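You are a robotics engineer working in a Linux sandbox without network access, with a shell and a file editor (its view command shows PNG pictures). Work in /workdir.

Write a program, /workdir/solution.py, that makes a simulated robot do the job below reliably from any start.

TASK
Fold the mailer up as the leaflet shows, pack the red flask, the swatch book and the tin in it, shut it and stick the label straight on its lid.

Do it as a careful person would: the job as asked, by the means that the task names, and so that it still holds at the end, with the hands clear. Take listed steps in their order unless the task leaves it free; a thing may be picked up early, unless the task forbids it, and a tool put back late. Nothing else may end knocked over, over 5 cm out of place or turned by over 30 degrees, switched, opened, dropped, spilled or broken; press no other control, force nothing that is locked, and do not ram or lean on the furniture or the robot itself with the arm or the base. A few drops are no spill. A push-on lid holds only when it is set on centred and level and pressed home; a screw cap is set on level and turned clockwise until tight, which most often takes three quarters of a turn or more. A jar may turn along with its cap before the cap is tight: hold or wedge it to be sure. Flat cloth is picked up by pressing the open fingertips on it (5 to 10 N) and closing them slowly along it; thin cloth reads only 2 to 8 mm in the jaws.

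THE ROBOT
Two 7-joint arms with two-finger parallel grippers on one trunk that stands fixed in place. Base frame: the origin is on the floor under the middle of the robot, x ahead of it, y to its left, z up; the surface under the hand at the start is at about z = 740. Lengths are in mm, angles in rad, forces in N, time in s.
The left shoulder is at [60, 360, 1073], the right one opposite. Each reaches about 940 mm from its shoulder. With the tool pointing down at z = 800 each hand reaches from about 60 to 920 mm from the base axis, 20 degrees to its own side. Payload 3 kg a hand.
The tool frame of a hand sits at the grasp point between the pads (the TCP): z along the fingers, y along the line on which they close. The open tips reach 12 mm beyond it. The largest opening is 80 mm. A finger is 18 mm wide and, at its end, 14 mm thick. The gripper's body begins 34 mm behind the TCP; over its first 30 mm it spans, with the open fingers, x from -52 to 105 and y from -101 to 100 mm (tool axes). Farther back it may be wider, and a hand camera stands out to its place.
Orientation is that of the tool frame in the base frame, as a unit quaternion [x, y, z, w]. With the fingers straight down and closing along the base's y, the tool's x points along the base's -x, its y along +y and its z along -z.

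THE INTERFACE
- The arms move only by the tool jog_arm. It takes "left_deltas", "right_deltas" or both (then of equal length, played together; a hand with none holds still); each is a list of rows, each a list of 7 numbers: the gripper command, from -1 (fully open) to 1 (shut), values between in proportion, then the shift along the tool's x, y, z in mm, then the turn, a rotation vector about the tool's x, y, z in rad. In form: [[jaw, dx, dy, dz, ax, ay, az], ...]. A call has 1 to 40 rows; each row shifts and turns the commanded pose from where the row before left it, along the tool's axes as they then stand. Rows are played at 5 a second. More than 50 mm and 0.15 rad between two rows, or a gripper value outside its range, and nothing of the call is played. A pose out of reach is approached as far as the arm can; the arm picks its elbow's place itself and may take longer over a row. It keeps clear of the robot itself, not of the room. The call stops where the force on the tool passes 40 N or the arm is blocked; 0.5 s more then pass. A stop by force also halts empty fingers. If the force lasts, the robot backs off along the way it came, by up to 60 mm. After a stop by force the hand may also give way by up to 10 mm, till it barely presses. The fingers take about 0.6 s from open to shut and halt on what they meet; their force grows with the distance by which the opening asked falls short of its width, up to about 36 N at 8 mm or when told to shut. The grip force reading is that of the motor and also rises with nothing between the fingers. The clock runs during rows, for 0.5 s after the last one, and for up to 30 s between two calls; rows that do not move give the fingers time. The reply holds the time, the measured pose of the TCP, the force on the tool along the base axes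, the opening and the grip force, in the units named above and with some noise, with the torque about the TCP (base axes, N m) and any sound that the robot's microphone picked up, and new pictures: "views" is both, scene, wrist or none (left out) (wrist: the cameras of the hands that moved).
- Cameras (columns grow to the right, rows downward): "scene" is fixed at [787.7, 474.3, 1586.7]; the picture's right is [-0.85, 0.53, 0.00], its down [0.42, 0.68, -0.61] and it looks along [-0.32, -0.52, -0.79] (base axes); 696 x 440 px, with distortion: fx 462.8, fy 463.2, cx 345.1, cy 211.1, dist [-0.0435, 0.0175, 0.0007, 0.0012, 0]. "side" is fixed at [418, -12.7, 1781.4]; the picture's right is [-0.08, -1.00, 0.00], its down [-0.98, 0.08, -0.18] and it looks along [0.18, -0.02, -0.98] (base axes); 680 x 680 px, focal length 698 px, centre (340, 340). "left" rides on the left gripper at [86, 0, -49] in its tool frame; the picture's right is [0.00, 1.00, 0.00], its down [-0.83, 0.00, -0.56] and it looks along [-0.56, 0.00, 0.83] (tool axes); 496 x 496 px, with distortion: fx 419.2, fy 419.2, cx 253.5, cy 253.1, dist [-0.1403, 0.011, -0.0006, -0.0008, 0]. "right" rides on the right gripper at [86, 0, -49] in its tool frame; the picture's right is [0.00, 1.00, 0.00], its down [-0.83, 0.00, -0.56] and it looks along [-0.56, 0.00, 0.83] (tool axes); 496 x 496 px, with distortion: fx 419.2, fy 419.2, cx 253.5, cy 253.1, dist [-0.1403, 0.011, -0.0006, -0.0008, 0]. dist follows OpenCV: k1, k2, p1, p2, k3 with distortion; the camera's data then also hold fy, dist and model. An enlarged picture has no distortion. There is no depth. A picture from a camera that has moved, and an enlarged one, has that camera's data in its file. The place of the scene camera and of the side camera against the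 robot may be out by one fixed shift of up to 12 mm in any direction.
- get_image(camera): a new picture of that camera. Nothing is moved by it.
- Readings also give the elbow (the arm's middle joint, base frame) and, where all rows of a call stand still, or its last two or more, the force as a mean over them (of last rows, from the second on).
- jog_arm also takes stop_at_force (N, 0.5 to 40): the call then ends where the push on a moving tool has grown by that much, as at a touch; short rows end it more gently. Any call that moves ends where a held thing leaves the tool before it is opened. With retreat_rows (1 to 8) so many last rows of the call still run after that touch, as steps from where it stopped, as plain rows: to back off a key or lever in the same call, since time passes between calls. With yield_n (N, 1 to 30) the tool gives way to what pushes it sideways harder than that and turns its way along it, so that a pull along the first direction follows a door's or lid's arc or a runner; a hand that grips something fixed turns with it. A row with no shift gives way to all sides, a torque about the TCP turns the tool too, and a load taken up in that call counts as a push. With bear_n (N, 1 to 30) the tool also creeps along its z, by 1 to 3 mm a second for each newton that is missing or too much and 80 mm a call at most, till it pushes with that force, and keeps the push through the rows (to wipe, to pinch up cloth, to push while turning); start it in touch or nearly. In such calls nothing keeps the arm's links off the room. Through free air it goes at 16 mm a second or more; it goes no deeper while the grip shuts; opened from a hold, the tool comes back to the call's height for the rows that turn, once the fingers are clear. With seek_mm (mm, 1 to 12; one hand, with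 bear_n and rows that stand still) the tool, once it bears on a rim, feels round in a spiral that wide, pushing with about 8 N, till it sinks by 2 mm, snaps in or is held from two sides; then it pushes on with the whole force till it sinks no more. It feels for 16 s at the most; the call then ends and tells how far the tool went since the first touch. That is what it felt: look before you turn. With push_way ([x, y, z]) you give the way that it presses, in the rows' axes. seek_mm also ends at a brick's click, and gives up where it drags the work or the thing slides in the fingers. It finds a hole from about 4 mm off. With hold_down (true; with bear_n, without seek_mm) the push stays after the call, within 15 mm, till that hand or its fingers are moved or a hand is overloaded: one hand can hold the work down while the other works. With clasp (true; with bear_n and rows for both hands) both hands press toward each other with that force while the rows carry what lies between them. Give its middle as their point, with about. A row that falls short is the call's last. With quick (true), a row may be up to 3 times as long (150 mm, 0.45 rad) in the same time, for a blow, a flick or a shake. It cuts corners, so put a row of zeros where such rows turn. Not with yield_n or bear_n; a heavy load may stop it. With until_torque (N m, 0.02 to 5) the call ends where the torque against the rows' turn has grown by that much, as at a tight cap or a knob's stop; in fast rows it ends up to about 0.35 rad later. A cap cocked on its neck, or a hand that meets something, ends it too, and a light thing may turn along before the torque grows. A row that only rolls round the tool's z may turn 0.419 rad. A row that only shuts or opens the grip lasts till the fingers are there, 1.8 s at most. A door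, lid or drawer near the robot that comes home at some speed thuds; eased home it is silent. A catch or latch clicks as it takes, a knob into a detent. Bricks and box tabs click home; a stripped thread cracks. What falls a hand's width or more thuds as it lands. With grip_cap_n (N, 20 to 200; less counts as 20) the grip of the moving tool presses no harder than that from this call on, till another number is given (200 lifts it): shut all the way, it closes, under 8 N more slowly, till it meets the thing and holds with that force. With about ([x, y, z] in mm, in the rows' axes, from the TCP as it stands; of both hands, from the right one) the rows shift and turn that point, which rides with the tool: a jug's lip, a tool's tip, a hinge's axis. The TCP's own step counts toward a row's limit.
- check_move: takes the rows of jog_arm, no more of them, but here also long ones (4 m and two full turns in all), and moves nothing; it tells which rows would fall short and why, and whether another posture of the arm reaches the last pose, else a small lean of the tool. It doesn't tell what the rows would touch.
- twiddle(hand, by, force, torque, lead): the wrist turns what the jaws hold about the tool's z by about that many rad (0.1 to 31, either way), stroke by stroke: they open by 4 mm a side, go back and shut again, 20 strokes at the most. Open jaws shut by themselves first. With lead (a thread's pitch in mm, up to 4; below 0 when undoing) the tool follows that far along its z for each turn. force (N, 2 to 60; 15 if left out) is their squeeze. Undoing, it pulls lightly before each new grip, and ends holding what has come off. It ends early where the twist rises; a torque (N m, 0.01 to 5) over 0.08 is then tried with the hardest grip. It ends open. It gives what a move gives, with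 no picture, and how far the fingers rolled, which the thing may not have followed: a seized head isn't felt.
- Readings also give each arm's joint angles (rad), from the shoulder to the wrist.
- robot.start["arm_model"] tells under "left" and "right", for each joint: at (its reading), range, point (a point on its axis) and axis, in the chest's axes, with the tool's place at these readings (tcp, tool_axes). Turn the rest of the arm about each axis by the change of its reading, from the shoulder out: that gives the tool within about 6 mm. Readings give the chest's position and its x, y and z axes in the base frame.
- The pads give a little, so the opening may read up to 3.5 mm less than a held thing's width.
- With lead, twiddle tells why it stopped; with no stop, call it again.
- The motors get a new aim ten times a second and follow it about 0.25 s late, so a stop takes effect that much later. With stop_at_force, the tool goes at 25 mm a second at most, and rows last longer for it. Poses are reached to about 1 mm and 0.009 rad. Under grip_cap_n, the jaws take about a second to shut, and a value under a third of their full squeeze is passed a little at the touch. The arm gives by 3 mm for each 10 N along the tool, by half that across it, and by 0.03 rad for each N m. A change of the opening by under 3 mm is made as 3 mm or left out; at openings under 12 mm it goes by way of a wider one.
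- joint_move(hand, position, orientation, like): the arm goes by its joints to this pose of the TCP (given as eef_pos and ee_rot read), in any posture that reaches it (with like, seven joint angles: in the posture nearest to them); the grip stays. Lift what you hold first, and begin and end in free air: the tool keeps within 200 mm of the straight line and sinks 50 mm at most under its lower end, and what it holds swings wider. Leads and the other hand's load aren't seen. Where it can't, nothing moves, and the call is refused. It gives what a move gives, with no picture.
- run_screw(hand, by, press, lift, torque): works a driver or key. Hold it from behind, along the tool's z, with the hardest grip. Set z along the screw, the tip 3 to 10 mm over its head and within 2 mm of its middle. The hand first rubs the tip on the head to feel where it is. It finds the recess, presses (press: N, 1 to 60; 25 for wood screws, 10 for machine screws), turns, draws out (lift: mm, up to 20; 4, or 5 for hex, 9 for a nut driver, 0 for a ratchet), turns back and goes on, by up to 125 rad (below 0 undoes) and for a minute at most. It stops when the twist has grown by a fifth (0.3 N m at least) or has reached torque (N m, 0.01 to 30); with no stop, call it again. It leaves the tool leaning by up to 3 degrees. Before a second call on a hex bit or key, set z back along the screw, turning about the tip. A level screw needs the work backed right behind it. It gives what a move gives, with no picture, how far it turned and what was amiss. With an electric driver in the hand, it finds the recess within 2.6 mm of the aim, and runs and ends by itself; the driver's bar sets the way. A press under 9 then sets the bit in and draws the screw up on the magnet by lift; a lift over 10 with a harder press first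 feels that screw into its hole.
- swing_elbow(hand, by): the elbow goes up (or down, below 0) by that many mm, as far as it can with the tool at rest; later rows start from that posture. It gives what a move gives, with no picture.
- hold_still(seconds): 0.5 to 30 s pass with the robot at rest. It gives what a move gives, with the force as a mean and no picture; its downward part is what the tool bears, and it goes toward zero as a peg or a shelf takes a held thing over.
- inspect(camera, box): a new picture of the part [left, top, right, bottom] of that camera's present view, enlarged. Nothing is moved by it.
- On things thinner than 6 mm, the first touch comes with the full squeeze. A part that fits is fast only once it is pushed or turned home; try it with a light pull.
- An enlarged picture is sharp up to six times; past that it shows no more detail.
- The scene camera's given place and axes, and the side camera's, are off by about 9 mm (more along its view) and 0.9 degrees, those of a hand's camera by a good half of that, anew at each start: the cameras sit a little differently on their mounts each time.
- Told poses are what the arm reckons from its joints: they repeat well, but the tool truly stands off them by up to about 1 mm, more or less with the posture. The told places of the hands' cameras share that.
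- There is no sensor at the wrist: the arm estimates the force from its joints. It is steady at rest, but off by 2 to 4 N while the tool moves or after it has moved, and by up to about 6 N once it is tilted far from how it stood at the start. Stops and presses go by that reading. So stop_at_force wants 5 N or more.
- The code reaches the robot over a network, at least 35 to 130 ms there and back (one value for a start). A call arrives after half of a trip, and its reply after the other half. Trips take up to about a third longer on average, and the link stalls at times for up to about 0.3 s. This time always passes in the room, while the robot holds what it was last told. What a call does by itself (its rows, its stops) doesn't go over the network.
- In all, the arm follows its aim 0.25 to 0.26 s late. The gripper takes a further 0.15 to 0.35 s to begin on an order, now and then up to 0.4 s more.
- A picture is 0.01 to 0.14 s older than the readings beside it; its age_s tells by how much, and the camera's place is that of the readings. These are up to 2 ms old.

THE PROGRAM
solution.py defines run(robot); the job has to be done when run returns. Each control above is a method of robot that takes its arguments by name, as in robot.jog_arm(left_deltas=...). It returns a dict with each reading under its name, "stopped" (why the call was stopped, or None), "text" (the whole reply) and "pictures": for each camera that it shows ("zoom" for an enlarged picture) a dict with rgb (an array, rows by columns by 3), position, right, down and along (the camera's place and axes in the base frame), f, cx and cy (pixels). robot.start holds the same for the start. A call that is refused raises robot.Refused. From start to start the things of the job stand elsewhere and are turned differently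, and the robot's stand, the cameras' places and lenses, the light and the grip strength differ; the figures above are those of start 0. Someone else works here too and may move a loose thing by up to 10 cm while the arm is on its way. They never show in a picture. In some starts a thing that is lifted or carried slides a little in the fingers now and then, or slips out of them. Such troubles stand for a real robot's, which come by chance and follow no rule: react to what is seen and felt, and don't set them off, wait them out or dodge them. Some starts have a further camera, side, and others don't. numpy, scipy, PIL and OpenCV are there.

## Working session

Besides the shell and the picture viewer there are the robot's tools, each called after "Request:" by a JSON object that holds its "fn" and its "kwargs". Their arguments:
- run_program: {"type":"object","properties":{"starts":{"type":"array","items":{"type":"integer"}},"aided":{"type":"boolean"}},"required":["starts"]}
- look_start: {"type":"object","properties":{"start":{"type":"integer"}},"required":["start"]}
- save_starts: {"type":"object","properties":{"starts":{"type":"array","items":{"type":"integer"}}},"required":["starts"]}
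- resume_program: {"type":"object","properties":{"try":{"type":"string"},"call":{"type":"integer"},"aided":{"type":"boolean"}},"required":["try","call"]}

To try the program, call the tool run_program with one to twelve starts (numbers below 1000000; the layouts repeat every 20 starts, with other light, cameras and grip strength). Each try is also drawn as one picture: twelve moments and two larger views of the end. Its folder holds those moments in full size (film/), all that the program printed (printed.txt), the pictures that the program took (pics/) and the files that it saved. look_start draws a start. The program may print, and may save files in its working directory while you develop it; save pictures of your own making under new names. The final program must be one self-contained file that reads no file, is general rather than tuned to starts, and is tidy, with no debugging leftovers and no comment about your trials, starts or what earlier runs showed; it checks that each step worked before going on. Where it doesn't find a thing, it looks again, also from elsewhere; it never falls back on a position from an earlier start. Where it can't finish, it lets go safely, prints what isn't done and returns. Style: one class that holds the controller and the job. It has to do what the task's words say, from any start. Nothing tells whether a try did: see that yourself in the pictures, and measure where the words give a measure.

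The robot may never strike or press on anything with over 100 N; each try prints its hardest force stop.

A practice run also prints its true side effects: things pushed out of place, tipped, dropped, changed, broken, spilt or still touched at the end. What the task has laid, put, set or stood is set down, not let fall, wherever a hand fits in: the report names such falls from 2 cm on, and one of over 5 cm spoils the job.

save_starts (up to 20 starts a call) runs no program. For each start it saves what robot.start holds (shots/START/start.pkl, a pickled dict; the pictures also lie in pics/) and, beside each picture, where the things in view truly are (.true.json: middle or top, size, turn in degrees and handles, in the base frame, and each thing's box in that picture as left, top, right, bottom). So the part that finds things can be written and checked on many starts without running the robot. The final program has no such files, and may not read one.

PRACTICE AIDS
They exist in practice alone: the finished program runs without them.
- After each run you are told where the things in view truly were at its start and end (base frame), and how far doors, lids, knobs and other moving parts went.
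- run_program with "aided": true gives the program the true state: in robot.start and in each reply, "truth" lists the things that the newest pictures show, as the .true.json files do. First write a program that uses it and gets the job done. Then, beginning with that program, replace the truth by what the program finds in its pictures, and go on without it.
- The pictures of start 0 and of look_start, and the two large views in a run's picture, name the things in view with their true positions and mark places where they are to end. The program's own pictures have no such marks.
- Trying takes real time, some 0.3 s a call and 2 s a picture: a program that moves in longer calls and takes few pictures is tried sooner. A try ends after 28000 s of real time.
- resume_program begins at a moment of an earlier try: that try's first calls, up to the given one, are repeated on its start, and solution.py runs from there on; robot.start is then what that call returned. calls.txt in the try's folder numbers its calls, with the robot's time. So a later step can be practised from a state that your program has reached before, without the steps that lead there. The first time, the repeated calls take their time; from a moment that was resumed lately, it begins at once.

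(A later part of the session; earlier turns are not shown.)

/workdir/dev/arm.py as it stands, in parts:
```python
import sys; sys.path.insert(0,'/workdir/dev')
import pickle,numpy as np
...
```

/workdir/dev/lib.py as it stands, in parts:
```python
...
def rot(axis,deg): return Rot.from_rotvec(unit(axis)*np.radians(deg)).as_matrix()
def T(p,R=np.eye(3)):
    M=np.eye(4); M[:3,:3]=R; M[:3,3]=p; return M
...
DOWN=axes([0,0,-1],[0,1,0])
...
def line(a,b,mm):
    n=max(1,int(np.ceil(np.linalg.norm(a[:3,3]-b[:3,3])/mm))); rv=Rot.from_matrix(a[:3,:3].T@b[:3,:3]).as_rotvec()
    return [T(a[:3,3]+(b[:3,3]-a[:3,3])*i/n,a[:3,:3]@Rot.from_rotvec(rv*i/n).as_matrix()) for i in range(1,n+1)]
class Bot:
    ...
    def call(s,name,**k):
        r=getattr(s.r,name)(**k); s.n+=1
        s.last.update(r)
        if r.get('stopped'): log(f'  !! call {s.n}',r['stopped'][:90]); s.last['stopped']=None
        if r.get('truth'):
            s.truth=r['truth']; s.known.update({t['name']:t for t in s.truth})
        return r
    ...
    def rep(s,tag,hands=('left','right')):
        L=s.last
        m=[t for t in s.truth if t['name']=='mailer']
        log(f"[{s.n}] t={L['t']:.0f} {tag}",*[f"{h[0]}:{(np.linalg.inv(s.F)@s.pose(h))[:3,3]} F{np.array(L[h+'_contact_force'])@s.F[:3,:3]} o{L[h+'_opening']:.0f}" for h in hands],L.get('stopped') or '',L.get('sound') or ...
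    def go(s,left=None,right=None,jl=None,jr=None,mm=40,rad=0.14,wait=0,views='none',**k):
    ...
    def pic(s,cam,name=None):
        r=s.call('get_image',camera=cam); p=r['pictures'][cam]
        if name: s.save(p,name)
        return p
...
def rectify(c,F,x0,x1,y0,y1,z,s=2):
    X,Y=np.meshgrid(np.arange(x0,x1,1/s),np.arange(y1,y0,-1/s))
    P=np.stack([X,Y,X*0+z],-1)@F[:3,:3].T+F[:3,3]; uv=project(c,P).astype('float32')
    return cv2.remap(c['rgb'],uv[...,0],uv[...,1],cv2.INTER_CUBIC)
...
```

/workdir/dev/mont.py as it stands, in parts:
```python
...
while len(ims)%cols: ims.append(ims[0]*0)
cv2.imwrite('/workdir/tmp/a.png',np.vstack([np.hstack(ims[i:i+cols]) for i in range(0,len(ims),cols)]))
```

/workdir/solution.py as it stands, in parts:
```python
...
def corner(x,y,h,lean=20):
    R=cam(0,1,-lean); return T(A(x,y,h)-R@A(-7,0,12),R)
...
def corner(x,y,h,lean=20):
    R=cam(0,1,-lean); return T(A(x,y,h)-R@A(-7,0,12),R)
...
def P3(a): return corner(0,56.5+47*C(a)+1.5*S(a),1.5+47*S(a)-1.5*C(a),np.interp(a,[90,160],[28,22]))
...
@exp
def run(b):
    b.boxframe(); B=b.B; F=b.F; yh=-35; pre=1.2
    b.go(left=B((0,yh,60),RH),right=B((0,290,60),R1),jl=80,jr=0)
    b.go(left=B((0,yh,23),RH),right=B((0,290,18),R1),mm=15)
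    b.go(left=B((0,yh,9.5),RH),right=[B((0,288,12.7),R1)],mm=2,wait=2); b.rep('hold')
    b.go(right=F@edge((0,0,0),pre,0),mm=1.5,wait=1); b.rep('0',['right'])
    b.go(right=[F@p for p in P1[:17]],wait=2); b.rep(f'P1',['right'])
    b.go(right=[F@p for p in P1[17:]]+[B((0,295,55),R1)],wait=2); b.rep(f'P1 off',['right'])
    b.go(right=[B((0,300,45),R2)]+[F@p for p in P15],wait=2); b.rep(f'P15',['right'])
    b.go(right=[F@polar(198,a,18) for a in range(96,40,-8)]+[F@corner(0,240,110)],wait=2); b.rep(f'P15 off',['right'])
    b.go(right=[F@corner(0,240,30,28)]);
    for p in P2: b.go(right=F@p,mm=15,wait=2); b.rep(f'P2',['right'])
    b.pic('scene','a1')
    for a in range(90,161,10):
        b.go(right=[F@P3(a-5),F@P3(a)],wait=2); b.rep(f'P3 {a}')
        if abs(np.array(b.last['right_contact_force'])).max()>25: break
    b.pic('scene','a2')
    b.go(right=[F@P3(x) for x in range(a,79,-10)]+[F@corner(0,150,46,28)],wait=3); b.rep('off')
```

Request:
{"fn": "run_program", "kwargs": {"starts": [18], "aided": true}}

```text
start 18: the program ran to its end; ended at 45 s after 24 calls; force stops 0; side effects: proof box is still touched; proof box back is still touched; proof box lid is still touched; picture: runs/021_start18/film.png
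truly, at the start (base frame, mm): mailer middle [542.0, 18.0, 742.0], turned -149.0 degrees; red flask middle [513.0, 276.0, 749.0], turned 25.0 degrees; mailer inside top [544.0, 15.0, 743.0], turned -149.0 degrees; swatch book middle [590.0, 340.0, 748.0], turned 2.0 degrees; tin middle [415.0, 385.0, 749.0], turned -53.0 degrees; label middle [451.0, -357.0, 815.0], turned -65.0 degrees; mailer tuck flap middle [667.0, -192.0, 741.0], turned to 0.0 degrees (shut 90.0, open 0.0); mailer lid middle [627.0, -125.0, 742.0], turned to 0.0 degrees (shut 90.0, open 0.0); mailer left lid wing middle [715.0, -74.0, 742.0], turned to 0.0 degrees (shut 90.0, open 0.0); mailer right lid wing middle [540.0, -178.0, 742.0], turned to -0.0 degrees (shut 90.0, open 0.0); mailer back wall middle [585.0, -54.0, 742.0], turned to -0.1 degrees (shut 90.0, open 0.0); mailer left front ear middle [598.0, 148.0, 742.0], turned to -0.0 degrees (shut 90.0, open 0.0); label feeder middle [491.0, -338.0, 777.0], turned -65.0 degrees; mailer left back ear middle [683.0, 6.0, 742.0], turned to -0.0 degrees (shut 90.0, open 0.0); mailer right back ear middle [486.0, -112.0, 742.0], turned to -0.0 degrees (shut 90.0, open 0.0); mailer leaflet middle [882.0, 18.0, 873.0], turned -90.0 degrees
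truly, at the end (base frame, mm): mailer middle [542.0, 18.0, 741.0], turned -149.0 degrees; red flask middle [513.0, 276.0, 749.0], turned 25.0 degrees; mailer inside top [545.0, 15.0, 743.0], turned -149.0 degrees; swatch book middle [590.0, 340.0, 748.0], turned 2.0 degrees; tin middle [415.0, 385.0, 749.0], turned -53.0 degrees; label middle [451.0, -357.0, 815.0], turned -65.0 degrees; mailer back wall middle [560.0, -10.0, 757.0], turned to 147.0 degrees (shut 90.0, open 0.0); mailer front wall middle [499.0, 90.0, 742.0], turned to 0.7 degrees (shut 90.0, open 0.0); mailer lid middle [542.0, 19.0, 825.0], turned to -45.3 degrees (shut 90.0, open 0.0); mailer right back ear middle [468.0, -74.0, 765.0], turned to -27.9 degrees (shut 90.0, open 0.0); mailer left back ear middle [659.0, 41.0, 765.0], turned to -27.9 degrees (shut 90.0, open 0.0); mailer right lid wing middle [454.0, -33.0, 826.0], turned to 0.0 degrees (shut 90.0, open 0.0); mailer left lid wing middle [629.0, 72.0, 826.0], turned to 0.0 degrees (shut 90.0, open 0.0); mailer right front ear middle [402.0, 30.0, 742.0], turned to 0.0 degrees (shut 90.0, open 0.0); mailer left front ear middle [598.0, 148.0, 742.0], turned to 0.0 degrees (shut 90.0, open 0.0); mailer right outer wall middle [439.0, -44.0, 741.0], turned to 0.0 degrees (shut 90.0, open 0.0)
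truly, parts that move: mailer tuck flap turns from 90 (shut) to 0 (open) degrees: 0 at the start, 0 to 5.5 on the way, 1.4 at the end; mailer lid turns from 90 (shut) to 0 (open) degrees: 0 at the start, -45.3 to 39.5 on the way, -45.3 at the end; mailer left lid wing turns from 90 (shut) to 0 (open) degrees: 0 at the start, 0 to 0 on the way, 0 at the end; mailer right lid wing turns from 90 (shut) to 0 (open) degrees: -0 at the start, -0 to -0 on the way, 0 at the end; mailer back wall turns from 90 (shut) to 0 (open) degrees: -0.1 at the start, -0.1 to 147 on the way, 147 at the end; mailer left front ear turns from 90 (shut) to 0 (open) degrees: -0 at the start, -0 to -0 on the way, 0 at the end; mailer left back ear turns from 90 (shut) to 0 (open) degrees: -0 at the start, -27.9 to -0 on the way, -27.9 at the end; mailer right back ear turns from 90 (shut) to 0 (open) degrees: -0 at the start, -27.9 to -0 on the way, -27.9 at the end
```

```bash
cd /workdir; dev/L 200 | tail -n +4
```

```text
[5] t=12 P1 r:[ -0.  234.3 134.9] F[-0.5  6.   3. ] o0   | bw=8 l=37 tf=6 ([542.0, 18.0, 741.0], -149.0, 0)
[6] t=14 P1 off r:[ -0.1 293.9  54.6] F[ 1.3  1.7 -0.7] o0   | l=14 tf=1 ([542.0, 18.0, 741.0], -149.0, 0)
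[7] t=22 P15 r:[  1.   19.2 188.5] F[0.4 0.3 2. ] o0   | bw=77 l=40 tf=4 ([542.0, 18.0, 741.0], -149.0, 0)
[8] t=25 P15 off r:[ -0.4 250.5 119.3] F[-0.4  0.6  0.5] o0   | bw=34 l=18 tf=1 ([542.0, 18.0, 741.0], -149.0, 0)
[10] t=28 P2 r:[  0.1 200.9  19.5] F[-0.9  0.1  1. ] o0   | bw=34 l=18 tf=1 ([542.0, 18.0, 741.0], -149.0, 0)
[11] t=30 P2 r:[  0.4 147.   17.4] F[0.6 0.7 0.6] o0   | bw=42 l=19 ([542.0, 18.0, 741.0], -149.0, 0)
[12] t=31 P2 r:[  0.3 126.3  34.7] F[0.3 1.3 1.2] o0   | bw=56 l=21 ([542.0, 18.0, 741.0], -149.0, 0)
[13] t=33 P2 r:[ 0.  99.6 49.3] F[-0.9  2.6  1.2] o0   | bw=69 l=25 ([542.0, 18.0, 741.0], -149.0, 0)
[14] t=34 P2 r:[ 0.6 80.2 53.7] F[-0.6  4.6 -0.8] o0   | bw=80 l=22 ([542.0, 18.0, 742.0], -149.0, 0)
[16] t=36 P3 90 l:[ -0.2 -34.1  17.1] F[ 2.2 -3.3 16.5] o80 r:[ 0.6 69.9 56.2] F[ 0.7  3.7 -1. ] o0   | bw=93 l=19 ([542.0, 18.0, 742.0], -149.0, 0)
[17] t=37 P3 100 l:[ -0.3 -34.   17.1] F[ 2.2 -3.2 16.5] o80 r:[ 0.2 62.2 56.5] F[1.7 3.5 0.5] o0   | bw=102 l=19 ([542.0, 18.0, 741.0], -149.0, 0)
[18] t=38 P3 110 l:[ -0.3 -34.   17.1] F[ 1.7 -2.9 16.5] o80 r:[ 0.1 55.  55. ] F[0.4 6.4 2. ] o0   | bw=110 l=11 ([542.0, 18.0, 741.0], -149.0, 0)
[19] t=40 P3 120 l:[ -0.3 -34.   17.1] F[ 2.1 -3.  16.5] o80 r:[ 0.3 48.2 52.6] F[-1.1  8.1  1.6] o0   | bw=119 ([542.0, 18.0, 741.0], -149.0, 0)
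[20] t=41 P3 130 l:[ -0.3 -34.1  17.1] F[ 1.9 -3.1 16.8] o80 r:[-0.1 40.9 48.3] F[-0.9  6.5  2.3] o0   | bw=128 l=-13 ([542.0, 18.0, 741.0], -149.0, 0)
[21] t=42 P3 140 l:[ -0.4 -34.2  17.1] F[ 1.8 -3.6 16.3] o80 r:[-0.1 36.3 45.1] F[3.  7.7 7.4] o0   | bw=135 l=-23 ([542.0, 18.0, 741.0], -149.0, 0)
[22] t=44 P3 150 l:[ -0.5 -34.5  17. ] F[ 1.4 -4.5 16.3] o80 r:[-0.2 32.7 41.6] F[ 6.7 11.3 15. ] o0   | bw=140 lbe=-11 l=-33 rbe=-11 ([542.0, 18.0, 741.0], -149.0, 0)
  ?? off right 11.0 ["right joints allow a turn about the tool's z of: [4.363, -2.618]"]
[23] t=45 ABORT l:[ -0.6 -34.5  17. ] F[ 1.1 -4.9 16.1] o80 r:[-0.5 28.9 37.3] F[ 7.2 11.4 21. ] o0   | bw=147 lbe=-27 l=-45 rbe=-27 ([542.0, 18.0, 741.0], -149.0, 0)
```

```bash
cd /workdir; cp solution.py dev/x_back.py; python3 - <<'E'
s=open('solution.py').read()
a=s.index("@exp"); 
s=s[:a]+'''@exp
def run(b):
    F=b.F=T((542,18,740),rot([0,0,1],-149)); B=b.B
    def off(a): b.go(right=[F@P3(x) for x in range(a,69,-10)]+[F@corner(0,95,46,28)],wait=3); b.rep('off',['right'])
    def on(a): b.go(right=[F@P3(x) for x in range(70,a+1,5)],wait=2); b.rep('on',['right'])
    off(140)
    for d in (5,10,20,30,30):
        on(140); b.call('hold_still',seconds=d); b.rep(f'dwell {d}',['right']); off(140)
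    b.call('hold_still',seconds=30); b.rep('rest',['right'])
'''
open('solution.py','w').write(s)
E
```

```text
(no output)
```

Request:
{"fn": "resume_program", "kwargs": {"try": "021_start18", "call": 21, "aided": true}}

```text
start 18: the program ran to its end; ended at 209 s after 17 calls; force stops 0; side effects: proof box is still touched; proof box lid is still touched; picture: runs/022_start18/film.png
truly, at the start (base frame, mm): mailer middle [542.0, 18.0, 742.0], turned -149.0 degrees; red flask middle [513.0, 276.0, 749.0], turned 25.0 degrees; mailer inside top [544.0, 15.0, 743.0], turned -149.0 degrees; swatch book middle [590.0, 340.0, 748.0], turned 2.0 degrees; tin middle [415.0, 385.0, 749.0], turned -53.0 degrees; label middle [451.0, -357.0, 815.0], turned -65.0 degrees; mailer tuck flap middle [667.0, -192.0, 741.0], turned to 0.0 degrees (shut 90.0, open 0.0); mailer lid middle [627.0, -125.0, 742.0], turned to 0.0 degrees (shut 90.0, open 0.0); mailer left lid wing middle [715.0, -74.0, 742.0], turned to 0.0 degrees (shut 90.0, open 0.0); mailer right lid wing middle [540.0, -178.0, 742.0], turned to -0.0 degrees (shut 90.0, open 0.0); mailer back wall middle [585.0, -54.0, 742.0], turned to -0.1 degrees (shut 90.0, open 0.0); mailer left front ear middle [598.0, 148.0, 742.0], turned to -0.0 degrees (shut 90.0, open 0.0); label feeder middle [491.0, -338.0, 777.0], turned -65.0 degrees; mailer left back ear middle [683.0, 6.0, 742.0], turned to -0.0 degrees (shut 90.0, open 0.0); mailer right back ear middle [486.0, -112.0, 742.0], turned to -0.0 degrees (shut 90.0, open 0.0); mailer leaflet middle [882.0, 18.0, 873.0], turned -90.0 degrees
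truly, at the end (base frame, mm): mailer middle [543.0, 20.0, 741.0], turned -149.0 degrees; red flask middle [513.0, 276.0, 749.0], turned 25.0 degrees; mailer inside top [545.0, 17.0, 743.0], turned -149.0 degrees; swatch book middle [590.0, 340.0, 748.0], turned 2.0 degrees; tin middle [415.0, 385.0, 749.0], turned -53.0 degrees; label middle [451.0, -357.0, 815.0], turned -65.0 degrees; mailer back wall middle [574.0, -30.0, 769.0], turned to 84.1 degrees (shut 90.0, open 0.0); mailer front wall middle [500.0, 92.0, 742.0], turned to 0.6 degrees (shut 90.0, open 0.0); mailer lid middle [583.0, -45.0, 849.0], turned to -9.1 degrees (shut 90.0, open 0.0); mailer right lid wing middle [496.0, -98.0, 850.0], turned to 0.0 degrees (shut 90.0, open 0.0); mailer right back ear middle [476.0, -90.0, 768.0], turned to -0.9 degrees (shut 90.0, open 0.0); mailer right front ear middle [402.0, 31.0, 742.0], turned to 0.0 degrees (shut 90.0, open 0.0); mailer left lid wing middle [670.0, 8.0, 850.0], turned to 0.0 degrees (shut 90.0, open 0.0); mailer right outer wall middle [440.0, -43.0, 742.0], turned to 0.2 degrees (shut 90.0, open 0.0); mailer left front ear middle [598.0, 151.0, 742.0], turned to 0.0 degrees (shut 90.0, open 0.0); mailer left outer wall middle [647.0, 83.0, 742.0], turned to 0.0 degrees (shut 90.0, open 0.0)
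truly, parts that move: mailer tuck flap turns from 90 (shut) to 0 (open) degrees: 0 at the start, 0 to 5.5 on the way, 1.4 at the end; mailer lid turns from 90 (shut) to 0 (open) degrees: 0 at the start, -30.8 to 39.5 on the way, -9.1 at the end; mailer left lid wing turns from 90 (shut) to 0 (open) degrees: 0 at the start, 0 to 0 on the way, 0 at the end; mailer right lid wing turns from 90 (shut) to 0 (open) degrees: -0 at the start, -0 to -0 on the way, 0 at the end; mailer back wall turns from 90 (shut) to 0 (open) degrees: -0.1 at the start, -0.1 to 139.2 on the way, 84.1 at the end; mailer left front ear turns from 90 (shut) to 0 (open) degrees: -0 at the start, -0 to -0 on the way, 0 at the end; mailer left back ear turns from 90 (shut) to 0 (open) degrees: -0 at the start, -9.2 to -0 on the way, -8.8 at the end; mailer right back ear turns from 90 (shut) to 0 (open) degrees: -0 at the start, -9.2 to -0 on the way, -0.9 at the end
```

```bash
cd /workdir; dev/L 200
```

```text
/workdir/runs/022_start18
[1] t=46 off r:[  0.3 102.6  50. ] F[1.4 1.3 1. ] o0   | bw=81 lbe=-1 rbe=-1 ([542.0, 18.0, 741.0], -149.0, 0)
[2] t=50 on r:[-0.8 34.2 41.8] F[ 3.2 12.4  8.8] o0   | bw=138 lbe=-7 l=-29 rbe=-7 ([542.0, 19.0, 741.0], -149.0, 0)
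[3] t=55 dwell 5 r:[-1.  33.7 41.5] F[ 2.5 11.4  8.2] o0   | bw=139 lbe=-8 l=-30 rbe=-8 ([542.0, 19.0, 741.0], -149.0, 0)
[4] t=58 off r:[  0.5 103.   49.2] F[ 0.4 -0.6  0.1] o0   | bw=83 l=-8 ([542.0, 19.0, 741.0], -149.0, 0)
[5] t=62 on r:[ 0.3 34.2 41. ] F[ 4.5 12.3  9.7] o0   | bw=139 lbe=-8 l=-30 rbe=-8 ([543.0, 19.0, 741.0], -149.0, 0)
[6] t=73 dwell 10 r:[-0.  33.7 40.8] F[ 3.3 11.7  9.2] o0   | bw=139 lbe=-9 l=-30 rbe=-9 ([543.0, 20.0, 741.0], -149.0, 0)
[7] t=76 off r:[  0.4 102.8  49.7] F[1.  0.8 0.5] o0   | bw=84 l=-9 ([543.0, 20.0, 741.0], -149.0, 0)
[8] t=80 on r:[ 0.1 34.  41.1] F[ 4.5 11.3 10.1] o0   | bw=139 lbe=-8 l=-30 rbe=-8 ([543.0, 20.0, 741.0], -149.0, 0)
[9] t=100 dwell 20 r:[ 0.  33.2 41. ] F[ 3.2 10.1  9.6] o0   | bw=139 lbe=-9 l=-31 rbe=-9 ([543.0, 20.0, 741.0], -149.0, 0)
[10] t=103 off r:[  0.3 102.5  48.9] F[-0.2  1.   0.1] o0   | bw=84 l=-9 ([543.0, 20.0, 741.0], -149.0, 0)
[11] t=107 on r:[ 0.4 33.8 41. ] F[ 5.4 12.1  9. ] o0   | bw=139 lbe=-8 l=-30 rbe=-8 ([543.0, 20.0, 741.0], -149.0, 0)
[12] t=138 dwell 30 r:[-0.1 33.1 40.7] F[ 3.5 10.9  8.5] o0   | bw=139 lbe=-9 l=-31 rbe=-9 ([543.0, 21.0, 741.0], -149.0, 0)
[13] t=141 off r:[  0.4 102.6  49.4] F[0.4 0.5 0.4] o0   | bw=84 l=-9 ([543.0, 21.0, 741.0], -149.0, 0)
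[14] t=145 on r:[ 0.3 33.4 40.8] F[ 6.6 12.9 10.2] o0   | bw=139 lbe=-8 l=-30 rbe=-8 ([543.0, 21.0, 741.0], -149.0, 0)
[15] t=176 dwell 30 r:[-0.1 33.  40.7] F[ 4.5 11.3  9.3] o0   | bw=139 lbe=-9 l=-31 rbe=-9 ([543.0, 22.0, 741.0], -149.0, 0)
[16] t=178 off r:[  0.6 102.4  49.4] F[-0.1 -0.5 -0.4] o0   | bw=84 l=-9 ([543.0, 21.0, 741.0], -149.0, 0)
[17] t=209 rest r:[  0.6 102.4  49.5] F[-0.  -0.4 -0.2] o0   | bw=84 l=-9 ([543.0, 20.0, 741.0], -149.0, 0)
```

```bash
cd /workdir
cat > tmp/t.py <<'E'
import sys,os; sys.path.insert(0,'/workdir/dev'); os.chdir('/workdir/tmp')
from lib import *
ims=[]
for s in range(20):
    st=pickle.load(open(f'/workdir/shots/{s}/start.pkl','rb')); c=st['pictures']['side']
    F=T((0,0,740),rot([0,0,1],-90))
    im=rectify(c,F,-600,600,100,1050,0,0.32)[:,:,::-1].copy()
    for x in range(200,1001,200): cv2.putText(im,str(x),(0,int((1050-x)*.32)),0,.35,(0,255,255)); cv2.line(im,(25,int((1050-x)*.32)),(35,int((1050-x)*.32)),(0,255,255))
    cv2.putText(im,str(s),(340,20),0,.7,(0,0,255),2); ims.append(im)
cv2.imwrite('a.png',np.vstack([np.hstack(ims[i:i+5]) for i in range(0,20,5)]))
E
python3 tmp/t.py
```

```text
(no output)
```

View /workdir/tmp/a.png

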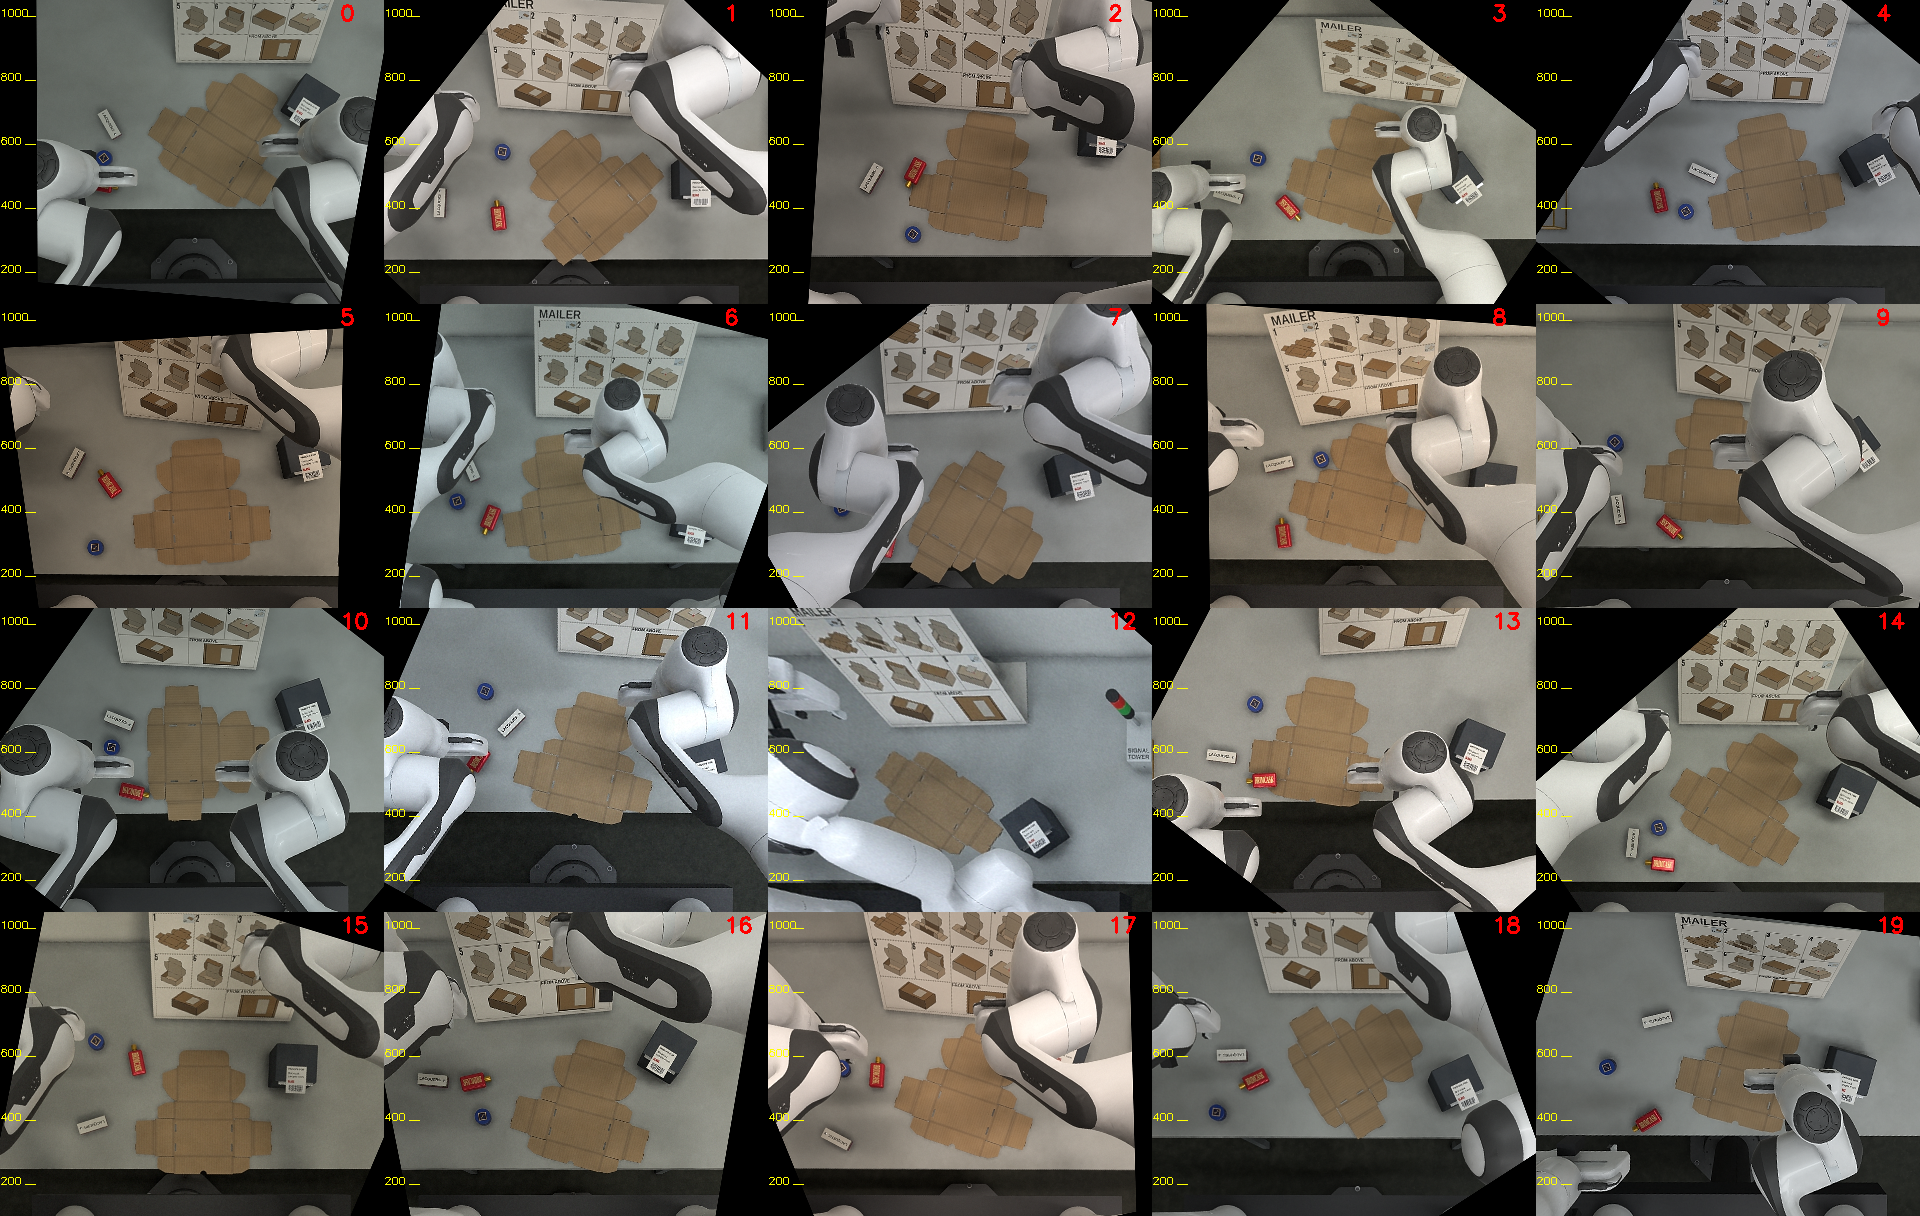

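```bash
cd /workdir; echo ------; cat dev/lib.py; echo ------; cat dev/x_back.py
```

```text
------
import numpy as np, cv2, pickle, json, time
from scipy.spatial.transform import Rotation as Rot
np.set_printoptions(precision=1,suppress=True,linewidth=200)
A=lambda *v: np.array(v,float)
def unit(v):
    v=np.asarray(v,float); return v/np.linalg.norm(v)
def rot(axis,deg): return Rot.from_rotvec(unit(axis)*np.radians(deg)).as_matrix()
def T(p,R=np.eye(3)):
    M=np.eye(4); M[:3,:3]=R; M[:3,3]=p; return M
def axes(z,y):
    z=unit(z); y=np.asarray(y,float); y=unit(y-z*(y@z)); return np.column_stack([np.cross(y,z),y,z])
def axes_x(z,x):
    z=unit(z); x=np.asarray(x,float); x=unit(x-z*(x@z)); return np.column_stack([x,np.cross(z,x),z])
S=lambda a:np.sin(np.radians(a)); C=lambda a:np.cos(np.radians(a))
DOWN=axes([0,0,-1],[0,1,0])
LOG=open('log.txt','a')
def log(*a):
    print(*a,file=LOG,flush=True)
def jawcmd(mm): return float(np.clip(1-mm/40,-1,1))
class Abort(Exception): pass
def cam(x,y,lean=0,side=0):
    'tool down, camera toward (x,y); lean>0 raises the camera side; side rolls about tool x'
    return axes_x([0,0,-1],[x,y,0])@rot([0,1,0],lean)@rot([1,0,0],side)
def exp(f):
    def run(robot):
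        b=Bot(robot)
        try: f(b)
        except Abort:
            b.pic('scene','zz_scene')
    return run
def line(a,b,mm):
    n=max(1,int(np.ceil(np.linalg.norm(a[:3,3]-b[:3,3])/mm))); rv=Rot.from_matrix(a[:3,:3].T@b[:3,:3]).as_rotvec()
    return [T(a[:3,3]+(b[:3,3]-a[:3,3])*i/n,a[:3,:3]@Rot.from_rotvec(rv*i/n).as_matrix()) for i in range(1,n+1)]
class Bot:
    strict=True; F=np.eye(4)
    def __init__(s,robot):
        s.r=robot; s.last=dict(robot.start); s.n=0
        s.cmd={h:s.pose(h) for h in('left','right')}
        s.jaw={h:(1.0 if s.last[h+'_finger_force']>10 else jawcmd(s.last[h+'_opening'])) for h in('left','right')}
        s.truth=robot.start.get('truth',[]); s.known={t['name']:t for t in s.truth}
    def pose(s,h): return T(s.last[h+'_eef_pos'],Rot.from_quat(s.last[h+'_ee_rot']).as_matrix())
    def call(s,name,**k):
        r=getattr(s.r,name)(**k); s.n+=1
        s.last.update(r)
        if r.get('stopped'): log(f'  !! call {s.n}',r['stopped'][:90]); s.last['stopped']=None
        if r.get('truth'):
            s.truth=r['truth']; s.known.update({t['name']:t for t in s.truth})
        return r
    def angles(s):
        return ' '.join(''.join(w[0] for w in t['name'].split()[1:])+'=%.0f'%t['now'] for t in sorted(s.truth,key=lambda t:t['name']) if 'now' in t and abs(t['now'])>=1)
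    def rep(s,tag,hands=('left','right')):
        L=s.last
        m=[t for t in s.truth if t['name']=='mailer']
        log(f"[{s.n}] t={L['t']:.0f} {tag}",*[f"{h[0]}:{(np.linalg.inv(s.F)@s.pose(h))[:3,3]} F{np.array(L[h+'_contact_force'])@s.F[:3,:3]} o{L[h+'_opening']:.0f}" for h in hands],L.get('stopped') or '',L.get('sound') or '','|',s.angles(),(m[0]['centre'],m[0]['yaw'],m[0]['tilt']) if m else '')
    def go(s,left=None,right=None,jl=None,jr=None,mm=40,rad=0.14,wait=0,views='none',**k):
        "left/right: pose or list of poses (or (pose,jaw mm))"
        paths={h:(p if isinstance(p,list) else [p]) for h,p in(('left',left),('right',right)) if p is not None}
        for h,j in(('left',jl),('right',jr)):
            if j is not None:
                s.jaw[h]=jawcmd(j); paths.setdefault(h,[s.cmd[h]])
        n=max(len(p) for p in paths.values())
        rows={h:[] for h in paths}; cur={h:s.cmd[h] for h in paths}
        for i in range(n):
            tg={};m=1
            for h,p in paths.items():
                w=p[min(i,len(p)-1)]; j=s.jaw[h]
                if isinstance(w,tuple): w,j=w[0],jawcmd(w[1])
                d=w[:3,3]-cur[h][:3,3]; rv=Rot.from_matrix(cur[h][:3,:3].T@w[:3,:3]).as_rotvec()
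                tg[h]=(w,j,d,rv); m=max(m,int(np.ceil(np.linalg.norm(d)/mm-1e-6)),int(np.ceil(np.linalg.norm(rv)/rad-1e-6)))
            for h,(w,j,d,rv) in tg.items():
                R=cur[h][:3,:3]; j0=s.jaw[h]
                for q in range(m):
                    rows[h].append([float(j0+(j-j0)*(q+1)/m),*map(float,R.T@d/m),*map(float,rv/m)]); R=R@Rot.from_rotvec(rv/m).as_matrix()
                cur[h]=w; s.jaw[h]=j
        for h in rows: rows[h]+=[[s.jaw[h],0,0,0,0,0,0]]*wait
        N=len(next(iter(rows.values())))
        for i in range(0,N,40):
            r=s.call('jog_arm',**{h+'_deltas':v[i:i+40] for h,v in rows.items()},views=views if i+40>=N else 'none',**k)
            if r['stopped']: break
        for h in rows:
            e=np.linalg.norm(s.pose(h)[:3,3]-cur[h][:3,3])
            if e>10 and not r['stopped'] and 'bear_n' not in k: log('  ?? off',h,round(e,1),[l for l in r['text'].split('\n') if not l.startswith(('left_','right_','chest','t:'))])
            s.cmd[h]=s.pose(h) if (e>10 or r['stopped'] or 'bear_n' in k or 'yield_n' in k) else cur[h]
            if s.strict and (e>10 and 'bear_n' not in k or r['stopped']) and 'stop_at_force' not in k: s.rep('ABORT'); raise Abort()
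        return r
    def hold(s,h,n=12):
        s.one(h,s.cmd[h],wait=5,bear_n=min(n,6))
        return s.one(h,s.cmd[h],wait=3,bear_n=n,hold_down=True)
    def one(s,h,path=None,jaw=None,**k): return s.go(**{h:path,'j'+h[0]:jaw},**k)
    def pic(s,cam,name=None):
        r=s.call('get_image',camera=cam); p=r['pictures'][cam]
        if name: s.save(p,name)
        return p
    def save(s,p,name):
        cv2.imwrite(name+'.png',p['rgb'][:,:,::-1]); pickle.dump(p,open(name+'.pkl','wb'))
    def zoom(s,cam,pt,half_mm,name=None):
        c=s.r.start['pictures'].get(cam) if cam in('side','scene') and cam in s.r.start.get('pictures',{}) else s.pic(cam)
        (u,v),=project(c,[pt]); d=(np.array(pt)-c['position'])@c['along']; w=half_mm*c['f']/d
        H,W=c['rgb'].shape[:2]
        box=[int(max(0,u-w)),int(max(0,v-w)),int(min(W,u+w)),int(min(H,v+w))]
        p=s.call('inspect',camera=cam,box=box)['pictures']['zoom']
        if name: s.save(p,name)
        return p
    def boxframe(s):
        m=s.known['mailer']; s.F=T([m['centre'][0],m['centre'][1],740],rot([0,0,1],m['yaw'])); return s.F
    def B(s,p,R): return s.F@T(p,R)
def project(c,P):
    P=np.asarray(P,float)-c['position']; z=P@c['along']; x=P@c['right']/z; y=P@c['down']/z
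    if c.get('dist') is not None:
        k1,k2,p1,p2,k3=c['dist']; r2=x*x+y*y; g=1+r2*(k1+r2*(k2+r2*k3))
        x,y=x*g+2*p1*x*y+p2*(r2+2*x*x),y*g+p1*(r2+2*y*y)+2*p2*x*y
    return np.stack([c['cx']+c['f']*x,c['cy']+c.get('fy',c['f'])*y],-1)
def rectify(c,F,x0,x1,y0,y1,z,s=2):
    X,Y=np.meshgrid(np.arange(x0,x1,1/s),np.arange(y1,y0,-1/s))
    P=np.stack([X,Y,X*0+z],-1)@F[:3,:3].T+F[:3,3]; uv=project(c,P).astype('float32')
    return cv2.remap(c['rgb'],uv[...,0],uv[...,1],cv2.INTER_CUBIC)
def lookpose(target,direction,dist,right):
    "tool pose whose camera looks at target along direction"
    a=unit(direction); r=np.asarray(right,float); r=unit(r-a*(r@a)); d=np.cross(a,r)
    C=np.column_stack([r,d,a]); Ct=np.column_stack([[0,1,0],unit([-.8265,0,-.563]),unit([-.563,0,.8265])])
    R=C@Ct.T
    return T(np.asarray(target)-a*dist-R@A(86,0,-49),R)
------
import sys,os; sys.path.insert(0,'/workdir/dev')
from lib import *
VAR=int(os.getcwd().split('start')[-1])//20 if 'start' in os.getcwd() else 0
def chain(ang,s,L=(55,109.5,48)):
    p=A(56.5,1.5); a=0
    for l,d in zip(L,ang):
        a+=d; u=A(C(a),S(a))
        if s<=l+1e-6: return p+u*s,a
        p=p+u*l; s-=l
    return p,a
def interp(K,n):
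    K=np.array(K,float); return [K[i]+(K[i+1]-K[i])*j/n[i] for i in range(len(K)-1) for j in range(1,n[i]+1)]
R1=cam(1,0)
def edge(ang,pre,sag):
    p,a=chain(ang,212.5); return T((0,p[0]+1.5*S(a)+14-pre,p[1]-0.8-sag+12),R1)
def face(ang,s,yaw,lean):
    p,a=chain(ang,s); R=cam(C(yaw),S(yaw),-lean)
    half=14*C(yaw)+7*S(yaw)
    tip=A(0,*(p+1.5*A(S(a),-C(a))))+half*A(0,C(lean),-S(lean))
    return T(tip-12*R[:,2],R)
P1=[edge(k[:3],k[3],k[4]) for k in interp([(0,0,0,1.2,0),(4,4,1.4,1.5,0),(7,8,3,2,0),(7,38,5,1.5,0),(3,16,2,1.5,0)],[6,3,8,4])]
R2=cam(0,1,-20)
def ride(ang,pre):
    p,a=chain(ang,212.5); return T(A(0,p[0]+1.5*S(a)-pre,p[1])-R2@A(-9,0,-3),R2)
def corner(x,y,h,lean=20):
    R=cam(0,1,-lean); return T(A(x,y,h)-R@A(-7,0,12),R)
def polar(r,a,u=0): return corner(0,56.5+r*C(a)-u*S(20),1.5+r*S(a)-u*C(20))
def corner(x,y,h,lean=20):
    R=cam(0,1,-lean); return T(A(x,y,h)-R@A(-7,0,12),R)
def polar(r,a,u=0): return corner(0,56.5+r*C(a)-u*S(20),1.5+r*S(a)-u*C(20))
P15=[polar(222,6,18),polar(214,6,18)]+[polar(np.interp(a,[6,25,60,90,105],[210,209,206,200,198]),a,18) for a in (8,10,13,16,20,25,30,36,42,48,54,60,66,72,78,84,90,96,102)]
P2=[corner(0,y,h,28) for y,h in((190,12),(136,10),(115,27),(88,41),(68,46))]
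def P3(a): return corner(0,56.5+47*C(a)+1.5*S(a),1.5+47*S(a)-1.5*C(a),np.interp(a,[90,160],[28,22]))
RH=cam(0,-1,-18)
@exp
def run(b):
    b.boxframe(); B=b.B; F=b.F; yh=-35; pre=1.2
    b.go(left=B((0,yh,60),RH),right=B((0,290,60),R1),jl=80,jr=0)
    b.go(left=B((0,yh,23),RH),right=B((0,290,18),R1),mm=15)
    b.go(left=B((0,yh,9.5),RH),right=[B((0,288,12.7),R1)],mm=2,wait=2); b.rep('hold')
    b.go(right=F@edge((0,0,0),pre,0),mm=1.5,wait=1); b.rep('0',['right'])
    b.go(right=[F@p for p in P1[:17]],wait=2); b.rep(f'P1',['right'])
    b.go(right=[F@p for p in P1[17:]]+[B((0,295,55),R1)],wait=2); b.rep(f'P1 off',['right'])
    b.go(right=[B((0,300,45),R2)]+[F@p for p in P15],wait=2); b.rep(f'P15',['right'])
    b.go(right=[F@polar(198,a,18) for a in range(96,40,-8)]+[F@corner(0,240,110)],wait=2); b.rep(f'P15 off',['right'])
    b.go(right=[F@corner(0,240,30,28)]);
    for p in P2: b.go(right=F@p,mm=15,wait=2); b.rep(f'P2',['right'])
    b.pic('scene','a1')
    for a in range(90,161,10):
        b.go(right=[F@P3(a-5),F@P3(a)],wait=2); b.rep(f'P3 {a}')
        if abs(np.array(b.last['right_contact_force'])).max()>25: break
    b.pic('scene','a2')
    b.go(right=[F@P3(x) for x in range(a,79,-10)]+[F@corner(0,150,46,28)],wait=3); b.rep('off')
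```

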